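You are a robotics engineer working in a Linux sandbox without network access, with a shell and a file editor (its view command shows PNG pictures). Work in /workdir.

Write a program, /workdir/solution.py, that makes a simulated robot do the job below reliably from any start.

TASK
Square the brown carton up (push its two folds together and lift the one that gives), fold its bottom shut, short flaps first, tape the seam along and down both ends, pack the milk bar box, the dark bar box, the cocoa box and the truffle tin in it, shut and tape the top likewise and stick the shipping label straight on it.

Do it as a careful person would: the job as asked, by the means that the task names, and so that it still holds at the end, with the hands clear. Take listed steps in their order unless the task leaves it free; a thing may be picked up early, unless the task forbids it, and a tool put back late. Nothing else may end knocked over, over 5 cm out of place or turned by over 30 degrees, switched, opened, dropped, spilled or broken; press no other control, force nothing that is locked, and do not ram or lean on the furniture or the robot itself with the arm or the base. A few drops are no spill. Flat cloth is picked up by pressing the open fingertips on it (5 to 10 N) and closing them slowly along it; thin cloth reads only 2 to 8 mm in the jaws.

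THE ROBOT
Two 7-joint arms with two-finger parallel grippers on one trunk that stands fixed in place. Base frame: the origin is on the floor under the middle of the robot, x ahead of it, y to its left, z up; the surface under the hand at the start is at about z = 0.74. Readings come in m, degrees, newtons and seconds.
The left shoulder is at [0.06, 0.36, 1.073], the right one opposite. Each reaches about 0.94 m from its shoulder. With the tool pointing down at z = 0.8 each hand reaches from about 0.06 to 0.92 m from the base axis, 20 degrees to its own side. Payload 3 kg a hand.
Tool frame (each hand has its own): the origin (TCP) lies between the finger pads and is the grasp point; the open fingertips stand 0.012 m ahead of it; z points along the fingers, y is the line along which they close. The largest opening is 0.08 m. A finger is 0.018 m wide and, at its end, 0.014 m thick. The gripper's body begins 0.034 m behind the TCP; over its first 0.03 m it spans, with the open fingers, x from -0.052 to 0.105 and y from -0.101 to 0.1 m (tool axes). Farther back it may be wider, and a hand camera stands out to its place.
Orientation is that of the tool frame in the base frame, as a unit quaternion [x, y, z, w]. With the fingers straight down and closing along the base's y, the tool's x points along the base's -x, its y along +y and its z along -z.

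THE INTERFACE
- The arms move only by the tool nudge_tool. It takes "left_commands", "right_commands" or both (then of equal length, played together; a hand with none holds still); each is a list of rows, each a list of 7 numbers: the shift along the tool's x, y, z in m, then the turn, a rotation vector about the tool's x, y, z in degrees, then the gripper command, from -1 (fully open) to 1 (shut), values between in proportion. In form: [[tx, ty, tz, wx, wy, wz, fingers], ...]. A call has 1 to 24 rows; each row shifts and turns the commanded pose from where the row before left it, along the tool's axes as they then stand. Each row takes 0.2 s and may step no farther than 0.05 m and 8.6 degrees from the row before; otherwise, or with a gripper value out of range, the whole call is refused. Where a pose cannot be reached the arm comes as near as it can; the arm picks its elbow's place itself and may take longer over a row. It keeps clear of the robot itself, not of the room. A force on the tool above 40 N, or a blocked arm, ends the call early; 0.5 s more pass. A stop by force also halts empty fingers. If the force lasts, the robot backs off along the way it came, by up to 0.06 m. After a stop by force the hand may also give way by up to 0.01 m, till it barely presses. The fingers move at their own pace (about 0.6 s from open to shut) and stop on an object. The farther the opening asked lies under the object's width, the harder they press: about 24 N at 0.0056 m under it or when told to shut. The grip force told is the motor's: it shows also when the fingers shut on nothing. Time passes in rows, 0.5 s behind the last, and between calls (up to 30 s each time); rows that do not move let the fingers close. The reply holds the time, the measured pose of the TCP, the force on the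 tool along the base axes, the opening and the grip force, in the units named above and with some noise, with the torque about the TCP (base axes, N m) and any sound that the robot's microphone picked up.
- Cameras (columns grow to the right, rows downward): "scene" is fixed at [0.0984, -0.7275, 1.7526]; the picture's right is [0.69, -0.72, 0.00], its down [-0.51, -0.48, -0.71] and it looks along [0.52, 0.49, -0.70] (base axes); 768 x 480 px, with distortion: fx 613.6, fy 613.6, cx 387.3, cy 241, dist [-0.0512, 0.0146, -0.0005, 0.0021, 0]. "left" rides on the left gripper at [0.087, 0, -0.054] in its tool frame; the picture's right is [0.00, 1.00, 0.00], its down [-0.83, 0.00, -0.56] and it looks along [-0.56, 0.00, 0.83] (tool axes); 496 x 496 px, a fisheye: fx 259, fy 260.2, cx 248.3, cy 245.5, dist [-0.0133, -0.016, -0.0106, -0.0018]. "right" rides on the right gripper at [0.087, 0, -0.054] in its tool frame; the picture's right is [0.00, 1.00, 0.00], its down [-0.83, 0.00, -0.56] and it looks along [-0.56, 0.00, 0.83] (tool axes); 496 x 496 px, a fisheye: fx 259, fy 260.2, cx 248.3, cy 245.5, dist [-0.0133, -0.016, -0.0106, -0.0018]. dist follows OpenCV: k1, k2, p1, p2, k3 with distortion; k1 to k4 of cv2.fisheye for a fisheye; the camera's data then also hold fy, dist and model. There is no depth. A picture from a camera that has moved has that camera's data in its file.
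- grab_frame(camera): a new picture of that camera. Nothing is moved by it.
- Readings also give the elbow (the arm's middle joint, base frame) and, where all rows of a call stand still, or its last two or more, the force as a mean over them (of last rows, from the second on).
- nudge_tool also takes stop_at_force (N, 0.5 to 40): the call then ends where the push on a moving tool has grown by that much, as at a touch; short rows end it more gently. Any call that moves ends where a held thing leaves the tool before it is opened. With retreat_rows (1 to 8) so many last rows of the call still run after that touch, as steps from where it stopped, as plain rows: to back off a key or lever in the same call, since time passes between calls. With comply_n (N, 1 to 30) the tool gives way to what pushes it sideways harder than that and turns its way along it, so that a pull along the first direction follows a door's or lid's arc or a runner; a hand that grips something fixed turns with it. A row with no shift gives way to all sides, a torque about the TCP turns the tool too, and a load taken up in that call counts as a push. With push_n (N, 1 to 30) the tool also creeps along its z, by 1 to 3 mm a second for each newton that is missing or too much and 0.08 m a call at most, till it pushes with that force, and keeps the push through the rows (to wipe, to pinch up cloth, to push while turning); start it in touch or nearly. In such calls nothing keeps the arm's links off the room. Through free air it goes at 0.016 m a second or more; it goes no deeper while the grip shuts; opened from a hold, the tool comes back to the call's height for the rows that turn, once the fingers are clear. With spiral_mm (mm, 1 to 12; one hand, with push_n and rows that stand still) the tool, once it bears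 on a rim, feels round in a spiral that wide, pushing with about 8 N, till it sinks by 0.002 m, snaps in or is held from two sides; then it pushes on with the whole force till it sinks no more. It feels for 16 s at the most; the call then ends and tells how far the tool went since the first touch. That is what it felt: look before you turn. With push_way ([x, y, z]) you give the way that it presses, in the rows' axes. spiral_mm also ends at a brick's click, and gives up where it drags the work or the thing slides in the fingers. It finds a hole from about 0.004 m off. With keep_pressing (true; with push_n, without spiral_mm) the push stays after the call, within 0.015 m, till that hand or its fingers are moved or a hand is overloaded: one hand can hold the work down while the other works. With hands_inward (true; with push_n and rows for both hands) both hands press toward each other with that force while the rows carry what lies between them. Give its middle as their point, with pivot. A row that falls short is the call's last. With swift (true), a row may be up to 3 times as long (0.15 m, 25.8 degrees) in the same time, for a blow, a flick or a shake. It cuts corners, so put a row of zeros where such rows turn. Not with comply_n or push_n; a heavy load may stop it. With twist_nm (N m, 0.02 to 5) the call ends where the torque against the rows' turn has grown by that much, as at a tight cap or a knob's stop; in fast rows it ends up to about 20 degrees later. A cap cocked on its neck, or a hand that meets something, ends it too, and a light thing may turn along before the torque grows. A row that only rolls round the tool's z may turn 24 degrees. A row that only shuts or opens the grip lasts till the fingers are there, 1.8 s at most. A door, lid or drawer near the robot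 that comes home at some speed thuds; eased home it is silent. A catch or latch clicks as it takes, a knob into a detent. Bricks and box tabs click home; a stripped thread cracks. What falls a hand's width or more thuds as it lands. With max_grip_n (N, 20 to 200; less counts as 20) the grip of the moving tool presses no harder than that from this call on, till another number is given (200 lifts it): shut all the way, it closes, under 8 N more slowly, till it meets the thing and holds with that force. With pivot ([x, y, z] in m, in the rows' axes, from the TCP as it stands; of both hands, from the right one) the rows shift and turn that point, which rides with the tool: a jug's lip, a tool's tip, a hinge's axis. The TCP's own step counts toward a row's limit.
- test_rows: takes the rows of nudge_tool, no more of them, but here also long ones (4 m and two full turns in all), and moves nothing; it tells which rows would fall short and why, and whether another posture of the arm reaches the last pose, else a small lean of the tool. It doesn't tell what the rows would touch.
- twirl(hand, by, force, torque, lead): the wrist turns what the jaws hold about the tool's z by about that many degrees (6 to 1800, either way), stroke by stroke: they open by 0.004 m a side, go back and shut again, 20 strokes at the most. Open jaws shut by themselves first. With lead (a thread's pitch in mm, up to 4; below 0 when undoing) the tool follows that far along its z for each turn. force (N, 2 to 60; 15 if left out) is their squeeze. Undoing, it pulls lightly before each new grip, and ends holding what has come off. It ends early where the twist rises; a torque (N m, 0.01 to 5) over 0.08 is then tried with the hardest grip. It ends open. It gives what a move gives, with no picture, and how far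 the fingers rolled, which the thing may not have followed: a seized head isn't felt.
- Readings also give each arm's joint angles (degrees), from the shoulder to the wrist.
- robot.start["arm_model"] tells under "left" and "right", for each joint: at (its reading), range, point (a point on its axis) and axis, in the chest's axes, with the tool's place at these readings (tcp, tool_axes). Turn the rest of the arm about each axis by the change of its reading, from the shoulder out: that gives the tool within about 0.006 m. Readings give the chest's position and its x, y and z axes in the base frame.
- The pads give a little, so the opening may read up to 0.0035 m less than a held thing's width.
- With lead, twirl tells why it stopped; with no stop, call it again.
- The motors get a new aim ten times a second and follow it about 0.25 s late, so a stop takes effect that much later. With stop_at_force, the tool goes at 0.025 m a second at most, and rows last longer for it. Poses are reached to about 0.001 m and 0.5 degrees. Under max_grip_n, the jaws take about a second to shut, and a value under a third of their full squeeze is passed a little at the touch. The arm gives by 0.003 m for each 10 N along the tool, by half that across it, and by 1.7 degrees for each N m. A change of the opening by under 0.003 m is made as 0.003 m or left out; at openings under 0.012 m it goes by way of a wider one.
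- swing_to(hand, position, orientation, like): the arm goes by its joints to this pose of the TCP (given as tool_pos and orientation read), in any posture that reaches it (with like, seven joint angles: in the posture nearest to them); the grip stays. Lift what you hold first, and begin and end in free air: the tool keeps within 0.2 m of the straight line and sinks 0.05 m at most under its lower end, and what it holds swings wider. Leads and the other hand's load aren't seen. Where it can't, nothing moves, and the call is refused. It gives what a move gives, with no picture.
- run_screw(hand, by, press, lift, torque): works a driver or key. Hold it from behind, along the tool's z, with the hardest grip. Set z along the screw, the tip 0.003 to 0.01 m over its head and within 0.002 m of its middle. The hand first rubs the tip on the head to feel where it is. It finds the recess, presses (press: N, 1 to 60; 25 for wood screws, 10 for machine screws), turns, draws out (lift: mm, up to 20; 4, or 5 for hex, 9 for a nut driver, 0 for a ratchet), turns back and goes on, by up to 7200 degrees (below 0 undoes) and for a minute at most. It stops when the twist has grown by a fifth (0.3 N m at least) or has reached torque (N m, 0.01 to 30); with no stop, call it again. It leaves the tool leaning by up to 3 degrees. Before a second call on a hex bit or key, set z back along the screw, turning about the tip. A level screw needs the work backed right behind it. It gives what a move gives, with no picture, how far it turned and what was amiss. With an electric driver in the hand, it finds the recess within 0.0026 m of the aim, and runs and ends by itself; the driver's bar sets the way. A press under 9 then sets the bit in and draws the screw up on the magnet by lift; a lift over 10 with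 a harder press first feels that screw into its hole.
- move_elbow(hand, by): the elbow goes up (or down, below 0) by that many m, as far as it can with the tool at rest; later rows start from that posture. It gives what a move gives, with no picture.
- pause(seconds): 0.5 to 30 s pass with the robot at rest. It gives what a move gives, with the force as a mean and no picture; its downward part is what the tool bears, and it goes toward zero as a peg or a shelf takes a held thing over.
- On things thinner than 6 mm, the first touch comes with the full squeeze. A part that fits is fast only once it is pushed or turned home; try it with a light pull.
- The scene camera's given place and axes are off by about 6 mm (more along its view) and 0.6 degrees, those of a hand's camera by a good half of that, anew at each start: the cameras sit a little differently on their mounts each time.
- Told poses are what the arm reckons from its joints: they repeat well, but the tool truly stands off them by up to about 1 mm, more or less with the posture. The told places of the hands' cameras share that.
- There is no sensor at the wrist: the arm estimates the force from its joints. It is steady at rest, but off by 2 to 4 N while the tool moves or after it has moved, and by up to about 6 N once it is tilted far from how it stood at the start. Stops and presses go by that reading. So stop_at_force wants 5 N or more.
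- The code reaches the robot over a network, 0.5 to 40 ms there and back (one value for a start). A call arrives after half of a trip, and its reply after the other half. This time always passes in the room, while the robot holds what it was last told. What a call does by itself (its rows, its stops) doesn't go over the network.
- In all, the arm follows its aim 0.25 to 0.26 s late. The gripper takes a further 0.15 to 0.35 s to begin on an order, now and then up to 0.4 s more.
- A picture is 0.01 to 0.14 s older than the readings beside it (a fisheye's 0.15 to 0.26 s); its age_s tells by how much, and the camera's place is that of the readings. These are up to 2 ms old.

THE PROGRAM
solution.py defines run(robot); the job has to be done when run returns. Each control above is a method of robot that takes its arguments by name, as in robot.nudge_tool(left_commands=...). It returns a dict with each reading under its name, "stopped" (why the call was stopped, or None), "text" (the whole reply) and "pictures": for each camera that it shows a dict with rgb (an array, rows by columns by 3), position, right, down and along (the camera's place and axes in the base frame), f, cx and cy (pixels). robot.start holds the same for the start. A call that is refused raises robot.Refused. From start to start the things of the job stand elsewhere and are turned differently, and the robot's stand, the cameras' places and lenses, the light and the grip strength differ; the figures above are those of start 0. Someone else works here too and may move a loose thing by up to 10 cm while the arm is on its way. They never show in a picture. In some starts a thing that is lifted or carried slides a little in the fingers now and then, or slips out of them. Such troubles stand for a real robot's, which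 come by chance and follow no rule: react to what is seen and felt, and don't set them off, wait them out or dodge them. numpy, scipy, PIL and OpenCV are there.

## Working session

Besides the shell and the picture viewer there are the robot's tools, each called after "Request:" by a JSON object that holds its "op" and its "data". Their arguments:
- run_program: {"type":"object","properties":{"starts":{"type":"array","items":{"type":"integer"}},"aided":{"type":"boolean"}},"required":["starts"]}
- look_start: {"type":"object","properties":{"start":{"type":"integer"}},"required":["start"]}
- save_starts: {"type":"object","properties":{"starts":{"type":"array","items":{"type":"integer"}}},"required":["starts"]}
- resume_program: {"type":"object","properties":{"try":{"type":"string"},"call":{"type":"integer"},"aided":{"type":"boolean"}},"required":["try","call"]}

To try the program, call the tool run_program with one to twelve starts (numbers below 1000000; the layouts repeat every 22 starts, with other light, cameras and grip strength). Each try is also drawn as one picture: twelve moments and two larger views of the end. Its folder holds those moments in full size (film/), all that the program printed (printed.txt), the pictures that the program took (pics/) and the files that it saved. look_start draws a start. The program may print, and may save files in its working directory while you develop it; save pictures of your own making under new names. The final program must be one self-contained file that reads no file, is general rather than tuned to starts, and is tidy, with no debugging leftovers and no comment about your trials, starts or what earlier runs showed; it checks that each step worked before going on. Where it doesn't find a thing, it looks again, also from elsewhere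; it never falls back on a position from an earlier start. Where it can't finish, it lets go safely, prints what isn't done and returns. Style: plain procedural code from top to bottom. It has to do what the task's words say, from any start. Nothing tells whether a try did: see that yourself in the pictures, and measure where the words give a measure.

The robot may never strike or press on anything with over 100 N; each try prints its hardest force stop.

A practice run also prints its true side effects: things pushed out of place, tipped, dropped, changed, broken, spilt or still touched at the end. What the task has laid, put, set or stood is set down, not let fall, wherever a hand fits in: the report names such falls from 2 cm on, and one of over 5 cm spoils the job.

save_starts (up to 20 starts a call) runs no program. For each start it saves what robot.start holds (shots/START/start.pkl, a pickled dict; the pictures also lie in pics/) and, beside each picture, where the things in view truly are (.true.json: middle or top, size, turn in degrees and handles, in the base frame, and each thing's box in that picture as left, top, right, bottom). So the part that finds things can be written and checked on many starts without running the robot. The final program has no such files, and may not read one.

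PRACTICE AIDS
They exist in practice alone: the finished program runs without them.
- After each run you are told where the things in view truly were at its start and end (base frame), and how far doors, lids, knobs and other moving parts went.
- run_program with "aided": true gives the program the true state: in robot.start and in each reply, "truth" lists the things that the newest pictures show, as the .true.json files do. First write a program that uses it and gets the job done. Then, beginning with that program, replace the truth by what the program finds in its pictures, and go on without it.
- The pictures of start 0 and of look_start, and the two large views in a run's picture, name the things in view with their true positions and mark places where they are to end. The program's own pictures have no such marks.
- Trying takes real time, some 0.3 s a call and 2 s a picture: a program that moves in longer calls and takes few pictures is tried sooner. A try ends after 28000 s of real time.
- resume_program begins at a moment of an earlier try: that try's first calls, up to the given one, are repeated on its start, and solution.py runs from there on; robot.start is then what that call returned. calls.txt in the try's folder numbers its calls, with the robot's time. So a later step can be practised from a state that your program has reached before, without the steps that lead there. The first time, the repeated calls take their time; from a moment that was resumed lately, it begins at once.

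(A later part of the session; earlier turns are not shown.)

Request:
{"op": "run_program", "data": {"starts": [1,2,4,5,7,9,10,14], "aided": true}}

```text
start 1: the program ran to its end; ended at 124 s after 87 calls; force stops 0; side effects: none; picture: runs/069_start1/film.png
truly, at the start (base frame, m): brown carton middle [0.734, -0.224, 0.742], turned -109.0 degrees; milk bar box middle [0.628, 0.01, 0.758], turned 97.0 degrees; brown carton inside top [0.691, -0.209, 0.818], turned -109.0 degrees; dark bar box middle [0.613, 0.116, 0.758], turned 171.0 degrees; cocoa box middle [0.632, 0.203, 0.758], turned -17.0 degrees; truffle tin middle [0.75, 0.242, 0.758], turned -70.0 degrees; shipping label middle [0.832, 0.075, 0.815], turned -92.0 degrees; brown carton front bottom flap middle [0.65, -0.194, 0.742], turned to 0.0 degrees (shut 90.0, open 0.0); brown carton left bottom flap middle [0.665, -0.163, 0.748], turned to 0.0 degrees (shut 90.0, open 0.0); brown carton back bottom flap middle [0.6, -0.336, 0.751], turned to 0.0 degrees (shut 90.0, open 0.0); brown carton right bottom flap middle [0.592, -0.37, 0.744], turned to -0.0 degrees (shut 90.0, open 0.0); brown carton left wall middle [0.745, -0.191, 0.748], turned to 2.0 degrees (shut 90.0, open 0.0); brown carton back wall middle [0.684, -0.365, 0.751], turned to 178.0 degrees (shut 90.0, open 0.0); brown carton right wall middle [0.672, -0.399, 0.744], turned to 2.0 degrees (shut 90.0, open 0.0); brown carton left top flap middle [0.825, -0.219, 0.748], turned to 0.0 degrees (shut 90.0, open 0.0); brown carton front top flap middle [0.817, -0.253, 0.742], turned to 0.0 degrees (shut 90.0, open 0.0)
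truly, at the end (base frame, m): brown carton middle [0.666, -0.194, 0.742], turned -97.0 degrees; milk bar box middle [0.629, 0.314, 0.758], turned 97.0 degrees; brown carton inside top [0.622, -0.189, 0.819], turned -97.0 degrees; dark bar box middle [0.613, 0.116, 0.758], turned 171.0 degrees; cocoa box middle [0.632, 0.203, 0.758], turned -17.0 degrees; truffle tin middle [0.75, 0.242, 0.758], turned -70.0 degrees; shipping label middle [0.832, 0.075, 0.815], turned -92.0 degrees; brown carton back wall middle [0.652, -0.315, 0.833], turned to 144.5 degrees (shut 90.0, open 0.0); brown carton left wall middle [0.672, -0.144, 0.789], turned to 35.5 degrees (shut 90.0, open 0.0); brown carton right wall middle [0.647, -0.365, 0.786], turned to 35.5 degrees (shut 90.0, open 0.0); brown carton back top flap middle [0.741, -0.326, 0.833], turned to 0.0 degrees (shut 90.0, open 0.0); brown carton right top flap middle [0.731, -0.375, 0.786], turned to 0.4 degrees (shut 90.0, open 0.0); brown carton left bottom flap middle [0.588, -0.135, 0.789], turned to 0.1 degrees (shut 90.0, open 0.0); brown carton left top flap middle [0.756, -0.154, 0.789], turned to 0.1 degrees (shut 90.0, open 0.0); brown carton back bottom flap middle [0.564, -0.305, 0.833], turned to 0.0 degrees (shut 90.0, open 0.0); brown carton right bottom flap middle [0.562, -0.355, 0.786], turned to 0.3 degrees (shut 90.0, open 0.0)
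truly, parts that move: brown carton front bottom flap turns from 90 (shut) to 0 (open) degrees: 0 at the start, 0 to 0.1 on the way, -0 at the end; brown carton left bottom flap turns from 90 (shut) to 0 (open) degrees: 0 at the start, 0 to 0.1 on the way, 0.1 at the end; brown carton back bottom flap turns from 90 (shut) to 0 (open) degrees: 0 at the start, 0 to 0 on the way, 0 at the end; brown carton right bottom flap turns from 90 (shut) to 0 (open) degrees: -0 at the start, -0 to 0.3 on the way, 0.3 at the end; brown carton left wall turns from 90 (shut) to 0 (open) degrees: 2 at the start, 2 to 93.6 on the way, 35.5 at the end; brown carton back wall turns from 90 (shut) to 0 (open) degrees: 178 at the start, 86.4 to 178 on the way, 144.5 at the end; brown carton right wall turns from 90 (shut) to 0 (open) degrees: 2 at the start, 2 to 93.6 on the way, 35.5 at the end; brown carton left top flap turns from 90 (shut) to 0 (open) degrees: 0 at the start, 0 to 0.1 on the way, 0.1 at the end
erect: a pose is out of reach
Stopped, since a pose is out of reach. Not done: opening the carton, squaring it up, folding the short bottom flaps, folding the long bottom flaps, taping the bottom, turning the carton over, opening its top, packing the milk bar box, packing the dark bar box, packing the cocoa box, packing the truffle tin, folding the short top flaps, sliding the carton back, folding the long top flaps, taping the top, sticking the label on.

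start 2: the program ran to its end; ended at 1147 s after 678 calls; force stops 0; side effects: none; picture: runs/069_start2/film.png
truly, at the start (base frame, m): brown carton middle [0.699, -0.081, 0.742], turned -69.0 degrees; milk bar box middle [0.671, 0.136, 0.758], turned 91.0 degrees; brown carton inside top [0.657, -0.097, 0.818], turned -69.0 degrees; dark bar box middle [0.771, 0.092, 0.758], turned 7.0 degrees; cocoa box middle [0.789, 0.193, 0.758], turned 140.0 degrees; truffle tin middle [0.657, 0.298, 0.758], turned 135.0 degrees; shipping label middle [0.915, 0.199, 0.815], turned -74.0 degrees; brown carton left bottom flap middle [0.607, -0.079, 0.748], turned to 0.0 degrees (shut 90.0, open 0.0); brown carton front bottom flap middle [0.616, -0.113, 0.742], turned to 0.0 degrees (shut 90.0, open 0.0); brown carton back bottom flap middle [0.67, -0.253, 0.751], turned to 0.0 degrees (shut 90.0, open 0.0); brown carton left wall middle [0.686, -0.048, 0.748], turned to 2.0 degrees (shut 90.0, open 0.0); brown carton back wall middle [0.753, -0.221, 0.751], turned to 178.0 degrees (shut 90.0, open 0.0); brown carton left top flap middle [0.765, -0.018, 0.748], turned to 0.0 degrees (shut 90.0, open 0.0); brown carton front top flap middle [0.782, -0.049, 0.742], turned to 0.0 degrees (shut 90.0, open 0.0); brown carton back top flap middle [0.836, -0.189, 0.751], turned to 0.0 degrees (shut 90.0, open 0.0)
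truly, at the end (base frame, m): brown carton middle [0.662, -0.271, 0.792], turned 160.0 degrees; shipping label middle [0.701, -0.162, 0.845], turned -110.0 degrees; brown carton front top flap middle [0.675, -0.235, 0.843], turned to 90.1 degrees (shut 90.0, open 0.0); brown carton right top flap middle [0.616, -0.172, 0.839], turned to 89.9 degrees (shut 90.0, open 0.0); brown carton back top flap middle [0.695, -0.16, 0.843], turned to 90.2 degrees (shut 90.0, open 0.0); brown carton left top flap middle [0.754, -0.224, 0.839], turned to 89.9 degrees (shut 90.0, open 0.0); brown carton right wall middle [0.58, -0.16, 0.792], turned to 87.5 degrees (shut 90.0, open 0.0); brown carton back wall middle [0.708, -0.124, 0.792], turned to 92.5 degrees (shut 90.0, open 0.0); brown carton left wall middle [0.791, -0.235, 0.792], turned to 87.5 degrees (shut 90.0, open 0.0)
truly, parts that move: brown carton left bottom flap turns from 90 (shut) to 0 (open) degrees: 0 at the start, 0 to 122.3 on the way, 89.7 at the end; brown carton front bottom flap turns from 90 (shut) to 0 (open) degrees: 0 at the start, -62 to 90.3 on the way, 90 at the end; brown carton back bottom flap turns from 90 (shut) to 0 (open) degrees: 0 at the start, -62 to 90.3 on the way, 90 at the end; brown carton left wall turns from 90 (shut) to 0 (open) degrees: 2 at the start, 2 to 135 on the way, 87.5 at the end; brown carton back wall turns from 90 (shut) to 0 (open) degrees: 178 at the start, 45 to 178 on the way, 92.5 at the end; brown carton left top flap turns from 90 (shut) to 0 (open) degrees: 0 at the start, -89.1 to 131.6 on the way, 89.9 at the end; brown carton front top flap turns from 90 (shut) to 0 (open) degrees: 0 at the start, -80.2 to 90.3 on the way, 90.1 at the end; brown carton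 back top flap turns from 90 (shut) to 0 (open) degrees: 0 at the start, -61.6 to 90.3 on the way, 90.2 at the end
tape_seam: the tape does not hold all along
The carton is packed, taped and labelled.

start 4: the program ran to its end; ended at 978 s after 630 calls; force stops 0; side effects: none; picture: runs/069_start4/film.png
truly, at the start (base frame, m): brown carton middle [0.692, -0.07, 0.742], turned -80.0 degrees; milk bar box middle [0.613, 0.117, 0.758], turned 86.0 degrees; brown carton inside top [0.648, -0.077, 0.818], turned -80.0 degrees; dark bar box middle [0.792, 0.14, 0.758], turned -97.0 degrees; cocoa box middle [0.827, 0.309, 0.758], turned -117.0 degrees; truffle tin middle [0.641, 0.265, 0.758], turned -91.0 degrees; shipping label middle [0.927, 0.165, 0.815], turned -89.0 degrees; brown carton back bottom flap middle [0.63, -0.233, 0.751], turned to 0.0 degrees (shut 90.0, open 0.0); brown carton back wall middle [0.718, -0.217, 0.751], turned to 178.0 degrees (shut 90.0, open 0.0); brown carton right bottom flap middle [0.64, -0.266, 0.744], turned to -0.0 degrees (shut 90.0, open 0.0); brown carton right wall middle [0.724, -0.252, 0.744], turned to 2.0 degrees (shut 90.0, open 0.0); brown carton back top flap middle [0.805, -0.202, 0.751], turned to 0.0 degrees (shut 90.0, open 0.0); brown carton front bottom flap middle [0.604, -0.085, 0.742], turned to 0.0 degrees (shut 90.0, open 0.0); brown carton right top flap middle [0.807, -0.237, 0.744], turned to -0.0 degrees (shut 90.0, open 0.0); brown carton left bottom flap middle [0.602, -0.05, 0.748], turned to 0.0 degrees (shut 90.0, open 0.0); brown carton left wall middle [0.686, -0.035, 0.748], turned to 2.0 degrees (shut 90.0, open 0.0)
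truly, at the end (base frame, m): brown carton middle [0.661, -0.271, 0.792], turned 161.0 degrees; milk bar box middle [0.732, -0.23, 0.765], turned -110.0 degrees; truffle tin middle [0.682, -0.204, 0.798], turned 99.0 degrees; shipping label middle [0.927, 0.165, 0.815], turned -89.0 degrees; brown carton right top flap middle [0.614, -0.174, 0.84], turned to 88.3 degrees (shut 90.0, open 0.0); brown carton back top flap middle [0.697, -0.153, 0.866], turned to 52.8 degrees (shut 90.0, open 0.0); brown carton right wall middle [0.578, -0.162, 0.792], turned to 88.4 degrees (shut 90.0, open 0.0); brown carton front top flap middle [0.671, -0.242, 0.866], turned to 52.9 degrees (shut 90.0, open 0.0); brown carton back wall middle [0.706, -0.124, 0.792], turned to 91.6 degrees (shut 90.0, open 0.0); brown carton left top flap middle [0.754, -0.222, 0.84], turned to 88.3 degrees (shut 90.0, open 0.0); brown carton front bottom flap middle [0.674, -0.235, 0.742], turned to 90.0 degrees (shut 90.0, open 0.0); brown carton left wall middle [0.79, -0.233, 0.792], turned to 88.4 degrees (shut 90.0, open 0.0)
truly, parts that move: brown carton back bottom flap turns from 90 (shut) to 0 (open) degrees: 0 at the start, -61.9 to 90.3 on the way, 90 at the end; brown carton back wall turns from 90 (shut) to 0 (open) degrees: 178 at the start, 45.1 to 178 on the way, 91.6 at the end; brown carton right bottom flap turns from 90 (shut) to 0 (open) degrees: -0 at the start, -0 to 129.8 on the way, 89.7 at the end; brown carton right wall turns from 90 (shut) to 0 (open) degrees: 2 at the start, 2 to 134.9 on the way, 88.4 at the end; brown carton back top flap turns from 90 (shut) to 0 (open) degrees: 0 at the start, -61.6 to 90.2 on the way, 52.8 at the end; brown carton front bottom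 flap turns from 90 (shut) to 0 (open) degrees: 0 at the start, -61.6 to 90.3 on the way, 90 at the end; brown carton right top flap turns from 90 (shut) to 0 (open) degrees: -0 at the start, -89.7 to 124 on the way, 88.3 at the end; brown carton left bottom flap turns from 90 (shut) to 0 (open) degrees: 0 at the start, 0 to 122.2 on the way, 89.7 at the end
pack: a move was stopped: stopped in row 21 (left hand): the held thing left the tool; the commanded pose is now the measured one
tape_seam: a move was stopped: stopped in row 6 (right hand): the held thing left the tool; the commanded pose is now the measured one
tape_seam: the tape gun is not to be seen
tape_seam: the tape gun is not to be seen
tape_seam: the tape gun is not to be seen
Stopped, since the tape gun is not to be seen. Not done: taping the top, sticking the label on.

start 5: the program ran to its end; ended at 996 s after 599 calls; force stops 1, the hardest at 40 N; side effects: none; picture: runs/069_start5/film.png
truly, at the start (base frame, m): milk bar box middle [0.627, 0.061, 0.758], turned -120.0 degrees; brown carton inside top [0.685, -0.225, 0.818], turned -90.0 degrees; dark bar box middle [0.715, -0.069, 0.758], turned 175.0 degrees; cocoa box middle [0.748, 0.184, 0.758], turned 120.0 degrees; truffle tin middle [0.601, 0.168, 0.758], turned -159.0 degrees; shipping label middle [0.88, 0.0, 0.815], turned -90.0 degrees; brown carton back bottom flap middle [0.641, -0.375, 0.751], turned to 0.0 degrees (shut 90.0, open 0.0); brown carton front bottom flap middle [0.641, -0.225, 0.742], turned to 0.0 degrees (shut 90.0, open 0.0); brown carton left bottom flap middle [0.645, -0.19, 0.748], turned to 0.0 degrees (shut 90.0, open 0.0); brown carton back wall middle [0.73, -0.375,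 0.751], turned to 178.0 degrees (shut 90.0, open 0.0); brown carton left wall middle [0.73, -0.19, 0.748], turned to 2.0 degrees (shut 90.0, open 0.0); brown carton back top flap middle [0.819, -0.375, 0.751], turned to 0.0 degrees (shut 90.0, open 0.0); brown carton front top flap middle [0.819, -0.225, 0.742], turned to 0.0 degrees (shut 90.0, open 0.0); brown carton left top flap middle [0.815, -0.19, 0.748], turned to 0.0 degrees (shut 90.0, open 0.0)
truly, at the end (base frame, m): brown carton middle [0.663, -0.274, 0.792], turned 162.0 degrees; shipping label middle [0.699, -0.165, 0.845], turned -108.0 degrees; brown carton front top flap middle [0.675, -0.237, 0.843], turned to 90.2 degrees (shut 90.0, open 0.0); brown carton right top flap middle [0.615, -0.175, 0.839], turned to 89.9 degrees (shut 90.0, open 0.0); brown carton back top flap middle [0.693, -0.162, 0.843], turned to 90.2 degrees (shut 90.0, open 0.0); brown carton right wall middle [0.578, -0.164, 0.792], turned to 87.5 degrees (shut 90.0, open 0.0); brown carton back wall middle [0.705, -0.126, 0.792], turned to 92.5 degrees (shut 90.0, open 0.0)
truly, parts that move: brown carton back bottom flap turns from 90 (shut) to 0 (open) degrees: 0 at the start, -61.8 to 90.3 on the way, 90 at the end; brown carton front bottom flap turns from 90 (shut) to 0 (open) degrees: 0 at the start, -61.2 to 90.3 on the way, 90 at the end; brown carton left bottom flap turns from 90 (shut) to 0 (open) degrees: 0 at the start, 0 to 123.6 on the way, 89.7 at the end; brown carton back wall turns from 90 (shut) to 0 (open) degrees: 178 at the start, 45.7 to 178 on the way, 92.5 at the end; brown carton left wall turns from 90 (shut) to 0 (open) degrees: 2 at the start, 2 to 134.3 on the way, 87.5 at the end;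 brown carton back top flap turns from 90 (shut) to 0 (open) degrees: 0 at the start, -61.8 to 90.3 on the way, 90.2 at the end; brown carton front top flap turns from 90 (shut) to 0 (open) degrees: 0 at the start, -79.6 to 90.3 on the way, 90.2 at the end; brown carton left top flap turns from 90 (shut) to 0 (open) degrees: 0 at the start, -88.5 to 131.7 on the way, 89.9 at the end
erect: a move was stopped: stopped in row 18 (left hand): the force on the tool passed its limit at 40 N (the readings are from after the stop); the commanded pose is now the measured one
The carton is packed, taped and labelled.

start 7: the program ran to its end; ended at 1038 s after 608 calls; force stops 0; side effects: none; picture: runs/069_start7/film.png
truly, at the start (base frame, m): brown carton middle [0.66, -0.052, 0.742], turned -94.0 degrees; milk bar box middle [0.664, 0.132, 0.758], turned 174.0 degrees; brown carton inside top [0.616, -0.049, 0.818], turned -94.0 degrees; dark bar box middle [0.644, 0.29, 0.758], turned 138.0 degrees; cocoa box middle [0.781, 0.165, 0.758], turned -86.0 degrees; truffle tin middle [0.908, 0.221, 0.758], turned 83.0 degrees; shipping label middle [0.891, 0.073, 0.815], turned -84.0 degrees; brown carton back wall middle [0.649, -0.202, 0.751], turned to 178.0 degrees (shut 90.0, open 0.0); brown carton back bottom flap middle [0.561, -0.196, 0.751], turned to 0.0 degrees (shut 90.0, open 0.0); brown carton back top flap middle [0.738, -0.208, 0.751], turned to 0.0 degrees (shut 90.0, open 0.0); brown carton left wall middle [0.663, -0.017, 0.748], turned to 2.0 degrees (shut 90.0, open 0.0); brown carton front bottom flap middle [0.572, -0.046, 0.742], turned to 0.0 degrees (shut 90.0, open 0.0); brown carton front top flap middle [0.749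, -0.059, 0.742], turned to 0.0 degrees (shut 90.0, open 0.0); brown carton left bottom flap middle [0.578, -0.011, 0.748], turned to 0.0 degrees (shut 90.0, open 0.0); brown carton left top flap middle [0.747, -0.023, 0.748], turned to 0.0 degrees (shut 90.0, open 0.0); label feeder middle [0.917, 0.076, 0.777], turned -84.0 degrees
truly, at the end (base frame, m): brown carton middle [0.664, -0.274, 0.792], turned 162.0 degrees; shipping label middle [0.7, -0.165, 0.845], turned -108.0 degrees; brown carton front top flap middle [0.676, -0.238, 0.843], turned to 90.2 degrees (shut 90.0, open 0.0); brown carton right top flap middle [0.615, -0.175, 0.839], turned to 89.9 degrees (shut 90.0, open 0.0); brown carton back top flap middle [0.694, -0.162, 0.843], turned to 90.2 degrees (shut 90.0, open 0.0); brown carton left top flap middle [0.754, -0.225, 0.839], turned to 89.9 degrees (shut 90.0, open 0.0); brown carton right wall middle [0.579, -0.165, 0.792], turned to 87.5 degrees (shut 90.0, open 0.0); brown carton back wall middle [0.706, -0.126, 0.792], turned to 92.5 degrees (shut 90.0, open 0.0); brown carton left wall middle [0.791, -0.235, 0.792], turned to 87.5 degrees (shut 90.0, open 0.0)
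truly, parts that move: brown carton back wall turns from 90 (shut) to 0 (open) degrees: 178 at the start, 45.9 to 178 on the way, 92.5 at the end; brown carton back bottom flap turns from 90 (shut) to 0 (open) degrees: 0 at the start, -61.6 to 90.3 on the way, 90 at the end; brown carton back top flap turns from 90 (shut) to 0 (open) degrees: 0 at the start, -62 to 90.3 on the way, 90.2 at the end; brown carton left wall turns from 90 (shut) to 0 (open) degrees: 2 at the start, 2 to 134.1 on the way, 87.5 at the end; brown carton front bottom flap turns from 90 (shut) to 0 (open) degrees: 0 at the start, -61.8 to 90.3 on the way, 90 at the end; brown carton front top flap turns from 90 (shut) to 0 (open) degrees: 0 at the start, -80.1 to 90.3 on the way, 90.2 at the end; brown carton left bottom flap turns from 90 (shut) to 0 (open) degrees: 0 at the start, 0 to 125 on the way, 89.7 at the end; brown carton left top flap turns from 90 (shut) to 0 (open) degrees: 0 at the start, -88.8 to 132.1 on the way, 89.9 at the end
The carton is packed, taped and labelled.

start 9: the program ran to its end; ended at 1022 s after 604 calls; force stops 0; side effects: none; picture: runs/069_start9/film.png
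truly, at the start (base frame, m): brown carton middle [0.709, -0.14, 0.742], turned -67.0 degrees; milk bar box middle [0.669, 0.102, 0.758], turned -146.0 degrees; brown carton inside top [0.668, -0.158, 0.818], turned -67.0 degrees; dark bar box middle [0.808, 0.071, 0.758], turned 86.0 degrees; cocoa box middle [0.743, 0.303, 0.758], turned 69.0 degrees; truffle tin middle [0.748, 0.207, 0.758], turned 90.0 degrees; shipping label middle [0.925, 0.176, 0.815], turned -101.0 degrees; brown carton left bottom flap middle [0.618, -0.141, 0.748], turned to 0.0 degrees (shut 90.0, open 0.0); brown carton front bottom flap middle [0.628, -0.175, 0.742], turned to 0.0 degrees (shut 90.0, open 0.0); brown carton left wall middle [0.696, -0.108, 0.748], turned to 2.0 degrees (shut 90.0, open 0.0); brown carton back bottom flap middle [0.685, -0.313, 0.751], turned to 0.0 degrees (shut 90.0, open 0.0); brown carton back wall middle [0.767, -0.279, 0.751], turned to 178.0 degrees (shut 90.0, open 0.0); brown carton left top flap middle [0.774, -0.075, 0.748], turned to 0.0 degrees (shut 90.0, open 0.0); brown carton front top flap middle [0.791, -0.106, 0.742], turned to 0.0 degrees (shut 90.0, open 0.0)
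truly, at the end (base frame, m): brown carton middle [0.665, -0.274, 0.792], turned 162.0 degrees; shipping label middle [0.696, -0.164, 0.845], turned -108.0 degrees; brown carton front top flap middle [0.677, -0.237, 0.843], turned to 90.2 degrees (shut 90.0, open 0.0); brown carton right top flap middle [0.617, -0.176, 0.839], turned to 89.9 degrees (shut 90.0, open 0.0); brown carton back top flap middle [0.696, -0.162, 0.843], turned to 90.2 degrees (shut 90.0, open 0.0); brown carton left top flap middle [0.756, -0.224, 0.839], turned to 89.9 degrees (shut 90.0, open 0.0); brown carton right wall middle [0.58, -0.165, 0.792], turned to 87.9 degrees (shut 90.0, open 0.0); brown carton back wall middle [0.708, -0.126, 0.792], turned to 92.1 degrees (shut 90.0, open 0.0); brown carton left wall middle [0.793, -0.235, 0.792], turned to 87.9 degrees (shut 90.0, open 0.0)
truly, parts that move: brown carton left bottom flap turns from 90 (shut) to 0 (open) degrees: 0 at the start, 0 to 122.9 on the way, 89.7 at the end; brown carton front bottom flap turns from 90 (shut) to 0 (open) degrees: 0 at the start, -61.5 to 90.3 on the way, 90 at the end; brown carton left wall turns from 90 (shut) to 0 (open) degrees: 2 at the start, 2 to 134.6 on the way, 87.9 at the end; brown carton back bottom flap turns from 90 (shut) to 0 (open) degrees: 0 at the start, -61.4 to 90.3 on the way, 90 at the end; brown carton back wall turns from 90 (shut) to 0 (open) degrees: 178 at the start, 45.4 to 178 on the way, 92.1 at the end; brown carton left top flap turns from 90 (shut) to 0 (open) degrees: 0 at the start, -88.9 to 130.9 on the way, 89.9 at the end; brown carton front top flap turns from 90 (shut) to 0 (open) degrees: 0 at the start, -79.5 to 90.3 on the way, 90.2 at the end;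 brown carton back top flap turns from 90 (shut) to 0 (open) degrees: 0 at the start, -61 to 90.3 on the way, 90.2 at the end
The carton is packed, taped and labelled.

start 10: the program ran to its end; ended at 1099 s after 712 calls; force stops 0; side effects: none; picture: runs/069_start10/film.png
truly, at the start (base frame, m): brown carton middle [0.674, -0.276, 0.742], turned -73.0 degrees; milk bar box middle [0.638, -0.048, 0.758], turned 84.0 degrees; brown carton inside top [0.631, -0.289, 0.818], turned -73.0 degrees; dark bar box middle [0.624, 0.053, 0.758], turned -14.0 degrees; cocoa box middle [0.665, 0.183, 0.758], turned -142.0 degrees; truffle tin middle [0.873, 0.094, 0.758], turned -27.0 degrees; shipping label middle [0.849, -0.039, 0.815], turned -99.0 degrees; brown carton left bottom flap middle [0.583, -0.267, 0.748], turned to 0.0 degrees (shut 90.0, open 0.0); brown carton front bottom flap middle [0.589, -0.302, 0.742], turned to 0.0 degrees (shut 90.0, open 0.0); brown carton back bottom flap middle [0.633, -0.445, 0.751], turned to 0.0 degrees (shut 90.0, open 0.0); brown carton left wall middle [0.664, -0.242, 0.748], turned to 2.0 degrees (shut 90.0, open 0.0); brown carton back wall middle [0.718, -0.419, 0.751], turned to 178.0 degrees (shut 90.0, open 0.0); brown carton right bottom flap middle [0.647, -0.478, 0.744], turned to -0.0 degrees (shut 90.0, open 0.0); brown carton right wall middle [0.728, -0.453, 0.744], turned to 2.0 degrees (shut 90.0, open 0.0); brown carton left top flap middle [0.745, -0.217, 0.748], turned to 0.0 degrees (shut 90.0, open 0.0); brown carton front top flap middle [0.759, -0.25, 0.742], turned to 0.0 degrees (shut 90.0, open 0.0)
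truly, at the end (base frame, m): brown carton middle [0.665, -0.273, 0.792], turned 162.0 degrees; milk bar box middle [0.734, -0.232, 0.765], turned 70.0 degrees; truffle tin middle [0.685, -0.208, 0.798], turned -171.0 degrees; shipping label middle [0.849, -0.039, 0.815], turned -99.0 degrees; brown carton right top flap middle [0.617, -0.175, 0.84], turned to 88.6 degrees (shut 90.0, open 0.0); brown carton back top flap middle [0.699, -0.153, 0.867], turned to 50.8 degrees (shut 90.0, open 0.0); red tape gun middle [0.771, -0.703, 0.767], turned 15.0 degrees; brown carton right wall middle [0.581, -0.164, 0.792], turned to 88.0 degrees (shut 90.0, open 0.0); brown carton front top flap middle [0.674, -0.247, 0.87], turned to 44.9 degrees (shut 90.0, open 0.0); brown carton back wall middle [0.709, -0.125, 0.792], turned to 92.0 degrees (shut 90.0, open 0.0); brown carton left top flap middle [0.757, -0.223, 0.84], turned to 88.4 degrees (shut 90.0, open 0.0); brown carton left wall middle [0.793, -0.234, 0.792], turned to 88.0 degrees (shut 90.0, open 0.0)
truly, parts that move: brown carton left bottom flap turns from 90 (shut) to 0 (open) degrees: 0 at the start, 0 to 122.3 on the way, 89.7 at the end; brown carton front bottom flap turns from 90 (shut) to 0 (open) degrees: 0 at the start, -61.8 to 90.3 on the way, 90 at the end; brown carton back bottom flap turns from 90 (shut) to 0 (open) degrees: 0 at the start, -61.9 to 90.3 on the way, 90 at the end; brown carton left wall turns from 90 (shut) to 0 (open) degrees: 2 at the start, 2 to 134.1 on the way, 88 at the end; brown carton back wall turns from 90 (shut) to 0 (open) degrees: 178 at the start, 45.9 to 178 on the way, 92 at the end; brown carton right bottom flap turns from 90 (shut) to 0 (open) degrees: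 -0 at the start, -0 to 129.7 on the way, 89.7 at the end; brown carton right wall turns from 90 (shut) to 0 (open) degrees: 2 at the start, 2 to 134.1 on the way, 88 at the end; brown carton left top flap turns from 90 (shut) to 0 (open) degrees: 0 at the start, -89 to 132 on the way, 88.4 at the end
fold_short_flaps: a short flap stands up
fold_short_flaps: a short flap stands up
tape_seam: a move was stopped: stopped in row 6 (right hand): the held thing left the tool; the commanded pose is now the measured one
tape_seam: the tape gun could not be taken
tape_seam: the tape gun could not be taken
tape_seam: the tape gun could not be taken
Stopped, since the tape gun could not be taken. Not done: taping the top, sticking the label on.

start 14: the program ran to its end; ended at 1088 s after 627 calls; force stops 0; side effects: none; picture: runs/069_start14/film.png
truly, at the start (base frame, m): brown carton middle [0.672, -0.282, 0.742], turned -57.0 degrees; milk bar box middle [0.676, -0.032, 0.758], turned -86.0 degrees; brown carton inside top [0.634, -0.307, 0.818], turned -57.0 degrees; dark bar box middle [0.762, 0.002, 0.758], turned 98.0 degrees; cocoa box middle [0.817, 0.198, 0.758], turned 51.0 degrees; truffle tin middle [0.679, 0.141, 0.758], turned -85.0 degrees; shipping label middle [0.863, 0.006, 0.815], turned -106.0 degrees; brown carton left bottom flap middle [0.581, -0.3, 0.748], turned to 0.0 degrees (shut 90.0, open 0.0); brown carton front bottom flap middle [0.597, -0.331, 0.742], turned to 0.0 degrees (shut 90.0, open 0.0); brown carton left wall middle [0.652, -0.253, 0.748], turned to 2.0 degrees (shut 90.0, open 0.0); brown carton left top flap middle [0.723, -0.206, 0.748], turned to 0.0 degrees (shut 90.0, open 0.0); brown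 carton back bottom flap middle [0.68, -0.456, 0.751], turned to 0.0 degrees (shut 90.0, open 0.0); brown carton front top flap middle [0.746, -0.233, 0.742], turned to 0.0 degrees (shut 90.0, open 0.0); label feeder middle [0.888, -0.002, 0.777], turned -106.0 degrees; brown carton back wall middle [0.754, -0.407, 0.751], turned to 178.0 degrees (shut 90.0, open 0.0)
truly, at the end (base frame, m): brown carton middle [0.665, -0.272, 0.792], turned 161.0 degrees; shipping label middle [0.694, -0.163, 0.845], turned -110.0 degrees; brown carton front top flap middle [0.677, -0.235, 0.843], turned to 90.2 degrees (shut 90.0, open 0.0); brown carton right top flap middle [0.617, -0.173, 0.839], turned to 89.8 degrees (shut 90.0, open 0.0); brown carton back top flap middle [0.696, -0.16, 0.843], turned to 90.2 degrees (shut 90.0, open 0.0); brown carton left top flap middle [0.756, -0.223, 0.839], turned to 89.8 degrees (shut 90.0, open 0.0); brown carton right wall middle [0.581, -0.162, 0.792], turned to 87.5 degrees (shut 90.0, open 0.0); brown carton back wall middle [0.708, -0.124, 0.792], turned to 92.5 degrees (shut 90.0, open 0.0); brown carton left wall middle [0.793, -0.233, 0.792], turned to 87.5 degrees (shut 90.0, open 0.0)
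truly, parts that move: brown carton left bottom flap turns from 90 (shut) to 0 (open) degrees: 0 at the start, 0 to 125 on the way, 89.7 at the end; brown carton front bottom flap turns from 90 (shut) to 0 (open) degrees: 0 at the start, -61.8 to 90.3 on the way, 90 at the end; brown carton left wall turns from 90 (shut) to 0 (open) degrees: 2 at the start, 2 to 134.1 on the way, 87.5 at the end; brown carton left top flap turns from 90 (shut) to 0 (open) degrees: 0 at the start, -88.4 to 130.5 on the way, 89.8 at the end; brown carton back bottom flap turns from 90 (shut) to 0 (open) degrees: 0 at the start, -61.8 to 90.3 on the way, 90 at the end; brown carton front top flap turns from 90 (shut) to 0 (open) degrees: 0 at the start, -79.5 to 90.3 on the way, 90.2 at the end; brown carton back wall turns from 90 (shut) to 0 (open) degrees: 178 at the start, 45.9 to 178 on the way, 92.5 at the end; brown carton back top flap turns from 90 (shut) to 0 (open) degrees: 0 at the start, -61.9 to 90.3 on the way, 90.2 at the end
The carton is packed, taped and labelled.
```

```bash
cd /workdir; tail -25 runs/069_start1/log.txt | cut -c1-260; echo; sed -n '/step 16/,$p' runs/069_start4/log.txt | cut -c1-330; echo;  sed -n '/step 16/,$p' runs/069_start10/log.txt | cut -c1-330
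```

```text
#0 === step 0 finding the things t=0
#13 mount right [-1.1  0.8  4.8  0.  -0.1 -0. ] 2 0
#25 mount left [-2.3 -3.3  4.8  0.1 -0.2 -0.2] 2 0
#25 lying (0.734 -0.223 -19) e(0.8 0.7 0.4) q0.84 a2
#25 gun (0.794 -0.600 32) e(3.4 1.3 0.9) q0.77
#25 mount right [-0.1  1.3  4.1  0.4 -0.5  0.2] 2 2
#25 mount left [-2.8 -3.7  4.6 -0.1  0.2 -0.1] 2 5
#25 label (0.833 0.076 -2) e(0.5 0.9 -0.4) q1.00
#25 === step 1 making room t=32
#29 move milk bar box [ 0.629  0.009 96.887] -> [ 0.628  0.315 96.887]
#45 astray []
#53 lying (0.734 -0.223 -20) e(0.8 0.5 -0.2) q1.00 a2
#53 === step 2 opening the carton t=70
#59 drag dp[0.3 0.2 3. ] dr[ 0.   0.  -0.3] F[-2  0  7] g80.0/0 0.0099
#67 lying (0.667 -0.217 -6) e(0.7 -0.1 -0.2) q0.99 a2
#71 MOVED brown carton [0.734, -0.224, 0.742] -109.0 [0.666, -0.217, 0.742] -96.0
#74 lying (0.667 -0.218 -6) e(0.7 -0.6 -0.2) q0.81 a2
#80 >> left hand out of reach, approached as far as the arm can: row 1 (row 1: the arm is stretched; short by 0.01 m and 0.0 degrees)
#81 >> left hand out of reach, approached as far as the arm can: row 1 (row 1: the arm is stretched; short by 0.012 m and 0.0 degrees)
#81 TROUBLE expect:23 < go:187 < go_both:198 < open_flat:826 < erect:878 < attempt:1564 a pose is out of reach
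#81 dp[0. 0. 0.] dr[0. 0. 0.] F[0 2 0] g80.0/1 [ 35  72  17  27 -17  81 -52] dp[0. 0. 0.] dr[0. 0. 0.] F[-2 -3  0] g80.0/0 [ -7  25   0 118   0  36 -92]
#82 KB=0 KT=0 FB=0 FT=0 LB=0 LT=0 LW=94 RB=-0 RT=-0 {'brown': ([0.662, -0.248, 0.822], -96.0, 47), 'milk ': ([0.629, 0.314, 0.758], 97.0, 0), 'dark ': ([0.613, 0.116, 0.758], 171.0, 0), 'cocoa': ([0.632, 0.203, 0.758], -17.0, 0), 'truff': ([0.75, 0.242, 0.758]
#87 >> left hand out of reach, approached as far as the arm can: row 1 (row 1: the arm is stretched; short by 0.025 m and 0.0 degrees)

#521 === step 16 taping the top t=844
#525 gun (0.814 -0.630 0) e(0.3 -2.3 0.1) q0.94
#527 gun grip dp[-0.4 -0.5  0.6] dr[-0.  -0.1  0.2] F[ 2  0 -1] g21.8/44
#535 hold dp[ 1.2 -1.   5.8] dr[-0.2 -0.5  0.1] F[ 1  0 11] g29.6/0
#538 gun off [  1.4   0.  -25.8] g21.5
#550 >> heard: snap
#550 >> stopped in row 6 (right hand): the held thing left the tool; the commanded pose is now the measured one
#550 TROUBLE expect:23 < go:184 < go_one:194 < roll_on:1052 < tape_seam:1089 < attempt:1564 a move was stopped: stopped in row 6 (right hand): the held thing left the tool; the commanded pose is now the measured one
#550 dp[ 1.  -1.2  9.2] dr[-0.2 -0.6  0.1] F[0 0 7] g29.6/1 [ 42  43   2  92 -31  23  51] dp[0. 0. 0.] dr[0. 0. 0.] F[ 4 -3 -3] g0.0/34 [-29  35  34  99  75  51  43]
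#551 KB=90 KT=87 FT=87 LB=90 LT=90 LW=88 RB=90 RT=90 {'brown': ([0.663, -0.272, 0.792], 161.0, 90), 'milk ': ([0.734, -0.231, 0.765], -110.0, 0), 'dark ': ([0.627, -0.193, 0.765], 71.0, 0), 'cocoa': ([0.684, -0.208, 0.761], 72.0, 0), 'truff': ([0.683, -0.204, 0.798], 99.0, 0), 'red t': ([0.859, -0.216, 0.768], -67.0, 177)}
#563 box (0.683 -0.196 -19) e(-0.3 1.2 0.3) q0.90 a92 [85 80 54 53] true a88 [88, 88, 53, 53]
#567 gun NOT SEEN q0.00
#572 gun NOT SEEN q0.26
#575 gun NOT SEEN q0.19
#578 gun NOT SEEN q0.21
#578 TROUBLE peer:748 < look_at_gun:1002 < take_gun:1026 < tape_seam:1072 < attempt:1564 the tape gun is not to be seen
#578 dp[ 0.1 -0.2  0.1] dr[-0.2 -0.1  0.1] F[ 0 -2  1] g79.6/0 [ 25   8  16 105  -2  58  -2] dp[-0.2 -0.1 -0.2] dr[-0.   0.1 -0.1] F[ 1  2 -1] g59.7/0 [-34  46   6  51 -10  93 -28]
#579 KT=53 FB=90 FT=53 LT=88 LW=88 RT=88 {'brown': ([0.661, -0.271, 0.792], 161.0, 90), 'milk ': ([0.732, -0.23, 0.765], -110.0, 0), 'dark ': ([0.625, -0.193, 0.765], 71.0, 0), 'cocoa': ([0.684, -0.208, 0.761], 72.0, 0), 'truff': ([0.682, -0.204, 0.798], 99.0, 0), 'red t': ([0.861, -0.214, 0.767], -66.0, 176)}
#588 box (0.683 -0.196 -19) e(-0.0 1.4 0.2) q0.91 a92 [85 79 54 53] true a88 [88, 88, 53, 53]
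#592 gun NOT SEEN q0.00
#597 gun NOT SEEN q0.24
#600 gun NOT SEEN q0.25
#603 gun NOT SEEN q0.21
#603 TROUBLE peer:748 < look_at_gun:1002 < take_gun:1026 < tape_seam:1072 < attempt:1564 the tape gun is not to be seen
#603 dp[ 0.  -0.1 -0.1] dr[-0.1  0.  -0. ] F[ 0 -1  1] g79.6/0 [ 25   8  16 105  -2  57  -3] dp[ 0.1  0.1 -0.1] dr[-0.2  0.1  0. ] F[ 0  1 -1] g59.7/0 [-32  46   3  51  -8  92 -29]
#604 KT=53 FT=53 LT=88 LW=88 RT=88 {'brown': ([0.661, -0.271, 0.792], 161.0, 90), 'milk ': ([0.732, -0.23, 0.765], -110.0, 0), 'dark ': ([0.625, -0.193, 0.765], 71.0, 0), 'cocoa': ([0.684, -0.208, 0.761], 72.0, 0), 'truff': ([0.682, -0.204, 0.798], 99.0, 0), 'red t': ([0.861, -0.214, 0.767], -66.0, 176)}
#613 box (0.683 -0.196 -19) e(-0.1 1.3 0.2) q0.91 a92 [85 79 54 53] true a88 [88, 88, 53, 53]
#617 gun NOT SEEN q0.00
#622 gun NOT SEEN q0.26
#625 gun NOT SEEN q0.33
#628 gun NOT SEEN q0.15
#628 TROUBLE peer:748 < look_at_gun:1002 < take_gun:1026 < tape_seam:1072 < attempt:1564 the tape gun is not to be seen
#628 dp[-0.7 -0.1 -0.4] dr[ 0.2 -0.3 -0.1] F[2 0 1] g79.6/0 [ 25   8  16 105  -2  58  -2] dp[ 0.3  0.1 -0.3] dr[-0.2  0.   0. ] F[ 0  2 -1] g59.7/0 [-30  46  -1  52  -5  92 -30]
#629 KT=53 FB=90 FT=53 LT=88 LW=88 RT=88 {'brown': ([0.661, -0.271, 0.792], 161.0, 90), 'milk ': ([0.732, -0.23, 0.765], -110.0, 0), 'dark ': ([0.625, -0.193, 0.765], 71.0, 0), 'cocoa': ([0.684, -0.208, 0.761], 72.0, 0), 'truff': ([0.682, -0.204, 0.798], 99.0, 0), 'red t': ([0.861, -0.214, 0.767], -66.0, 176)}

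#553 === step 16 taping the top t=908
#557 gun (0.757 -0.640 -4) e(-0.1 -0.5 0.1) q0.98
#559 gun grip dp[-0.4  0.2 -0.4] dr[ 0.1  0.1 -0.1] F[-1  1  1] g21.9/36
#561 >> heard: thud
#561 >> stopped in row 6 (right hand): the held thing left the tool; the commanded pose is now the measured one
#561 TROUBLE expect:23 < go:184 < go_one:194 < take_gun:1021 < tape_seam:1072 < attempt:1564 a move was stopped: stopped in row 6 (right hand): the held thing left the tool; the commanded pose is now the measured one
#561 dp[ 0.1 -0.3 -0.2] dr[-0.1  0.1 -0.3] F[ 1 -1  1] g80.1/0 [ 15  10  26 104  -5  58   0] dp[0. 0. 0.] dr[0. 0. 0.] F[ 1  0 -1] g0.0/25 [-34  33  10  99   0  32 -22]
#562 KT=51 FT=45 LT=88 LW=88 RB=90 RT=89 {'brown': ([0.665, -0.273, 0.792], 162.0, 90), 'milk ': ([0.734, -0.232, 0.765], 70.0, 0), 'dark ': ([0.626, -0.198, 0.765], -108.0, 0), 'cocoa': ([0.68, -0.213, 0.761], 73.0, 0), 'truff': ([0.685, -0.208, 0.798], -171.0, 0), 'red t': ([0.757, -0.721, 0.771], 23.0, 179)}
#572 box (0.685 -0.199 -18) e(-1.9 0.5 -0.3) q0.90 a92 [84 82 52 45] true a88 [89, 88, 51, 45]
#576 gun NOT SEEN q0.33
#581 gun (0.740 -0.687 22) e(-12.6 33.0 -1.4) q0.52
#585 gun (0.741 -0.689 22) e(-12.0 31.0 -1.3) q0.58
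#591 gun (0.743 -0.685 21) e(-13.1 33.3 -1.5) q0.52
#595 gun (0.742 -0.685 23) e(-13.9 32.6 0.3) q0.58
#601 gun (0.745 -0.682 21) e(-12.6 33.2 -1.4) q0.52
#605 gun (0.719 -0.693 22) e(-39.3 22.2 0.4) q0.52
#610 gun (0.745 -0.681 21) e(-12.6 33.5 -1.3) q0.52
#610 TROUBLE take_gun:1027 < tape_seam:1072 < attempt:1564 the tape gun could not be taken
#610 dp[-0.4 -0.6 -0.3] dr[-0.1 -0.1 -0. ] F[2 0 0] g80.1/0 [ 15  10  26 104  -4  58  -1] dp[ 0.  -0.1  0.7] dr[ 0.2 -0.  -0.1] F[0 0 0] g60.0/0 [-21  28   2  81  -5  81 -18]
#611 KT=51 FT=45 LT=88 LW=88 RT=89 {'brown': ([0.665, -0.273, 0.792], 162.0, 90), 'milk ': ([0.734, -0.232, 0.765], 70.0, 0), 'dark ': ([0.626, -0.198, 0.765], -108.0, 0), 'cocoa': ([0.68, -0.213, 0.761], 73.0, 0), 'truff': ([0.685, -0.208, 0.798], -171.0, 0), 'red t': ([0.758, -0.715, 0.767], 22.0, 176)}
#620 box (0.685 -0.198 -18) e(-2.0 0.5 -0.3) q0.93 a92 [82 82 52 46] true a88 [89, 88, 51, 45]
#624 gun (0.746 -0.684 20) e(-11.8 31.1 -1.5) q0.61
#630 gun (0.748 -0.680 20) e(-12.1 33.4 -1.3) q0.52
#634 gun (0.748 -0.680 21) e(-12.1 32.7 0.5) q0.55
#640 gun (0.750 -0.678 19) e(-11.4 33.8 -1.1) q0.52
#644 gun (0.750 -0.680 19) e(-10.7 32.0 -1.0) q0.60
#650 gun (0.751 -0.676 18) e(-11.7 33.7 -1.4) q0.52
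#654 gun (0.752 -0.676 19) e(-11.3 33.8 0.4) q0.58
#660 gun (0.754 -0.674 17) e(-10.8 34.0 -1.4) q0.52
#660 TROUBLE take_gun:1027 < tape_seam:1072 < attempt:1564 the tape gun could not be taken
#660 dp[ 0.5  0.7 -0.5] dr[-0.1  0.  -0. ] F[ 2  0 -1] g80.1/0 [ 15   9  26 105  -4  57  -1] dp[ 0.1  0.  -0.5] dr[ 0.1 -0.1  0.2] F[ 1  0 -1] g60.0/0 [-14  28  -6  81  -1  81 -21]
#661 KT=51 FT=45 LT=88 LW=88 RT=89 {'brown': ([0.665, -0.273, 0.792], 162.0, 90), 'milk ': ([0.734, -0.232, 0.765], 70.0, 0), 'dark ': ([0.626, -0.198, 0.765], -108.0, 0), 'cocoa': ([0.68, -0.213, 0.761], 73.0, 0), 'truff': ([0.685, -0.208, 0.798], -171.0, 0), 'red t': ([0.765, -0.708, 0.767], 18.0, 176)}
#670 box (0.685 -0.199 -18) e(-1.9 0.5 -0.2) q0.90 a92 [80 81 53 45] true a88 [89, 88, 51, 45]
#674 gun (0.755 -0.674 19) e(-10.4 33.6 0.6) q0.58
#680 gun (0.755 -0.673 16) e(-11.0 33.7 -0.8) q0.52
#684 gun (0.757 -0.675 16) e(-9.4 31.8 -1.1) q0.59
#690 gun (0.757 -0.672 16) e(-10.3 34.0 -0.9) q0.52
#694 gun (0.758 -0.674 16) e(-8.9 31.9 -1.2) q0.59
#700 gun (0.759 -0.670 15) e(-10.9 34.1 -1.0) q0.52
#704 gun (0.761 -0.672 15) e(-9.1 31.9 -1.4) q0.60
#710 gun (0.761 -0.668 14) e(-9.6 34.7 -1.2) q0.51
#710 TROUBLE take_gun:1027 < tape_seam:1072 < attempt:1564 the tape gun could not be taken
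#710 dp[-0.3  0.1 -0.1] dr[-0.1 -0.1 -0. ] F[2 0 0] g80.1/0 [ 15  10  26 104  -4  58  -1] dp[-0.1  0.   0.1] dr[0. 0. 0.] F[0 0 0] g60.0/0 [ -8  29 -15  81   3  81 -23]
#711 KT=51 FT=45 LT=88 LW=88 RT=89 {'brown': ([0.665, -0.273, 0.792], 162.0, 90), 'milk ': ([0.734, -0.232, 0.765], 70.0, 0), 'dark ': ([0.626, -0.198, 0.765], -108.0, 0), 'cocoa': ([0.68, -0.213, 0.761], 73.0, 0), 'truff': ([0.685, -0.208, 0.798], -171.0, 0), 'red t': ([0.771, -0.703, 0.767], 15.0, 176)}
```

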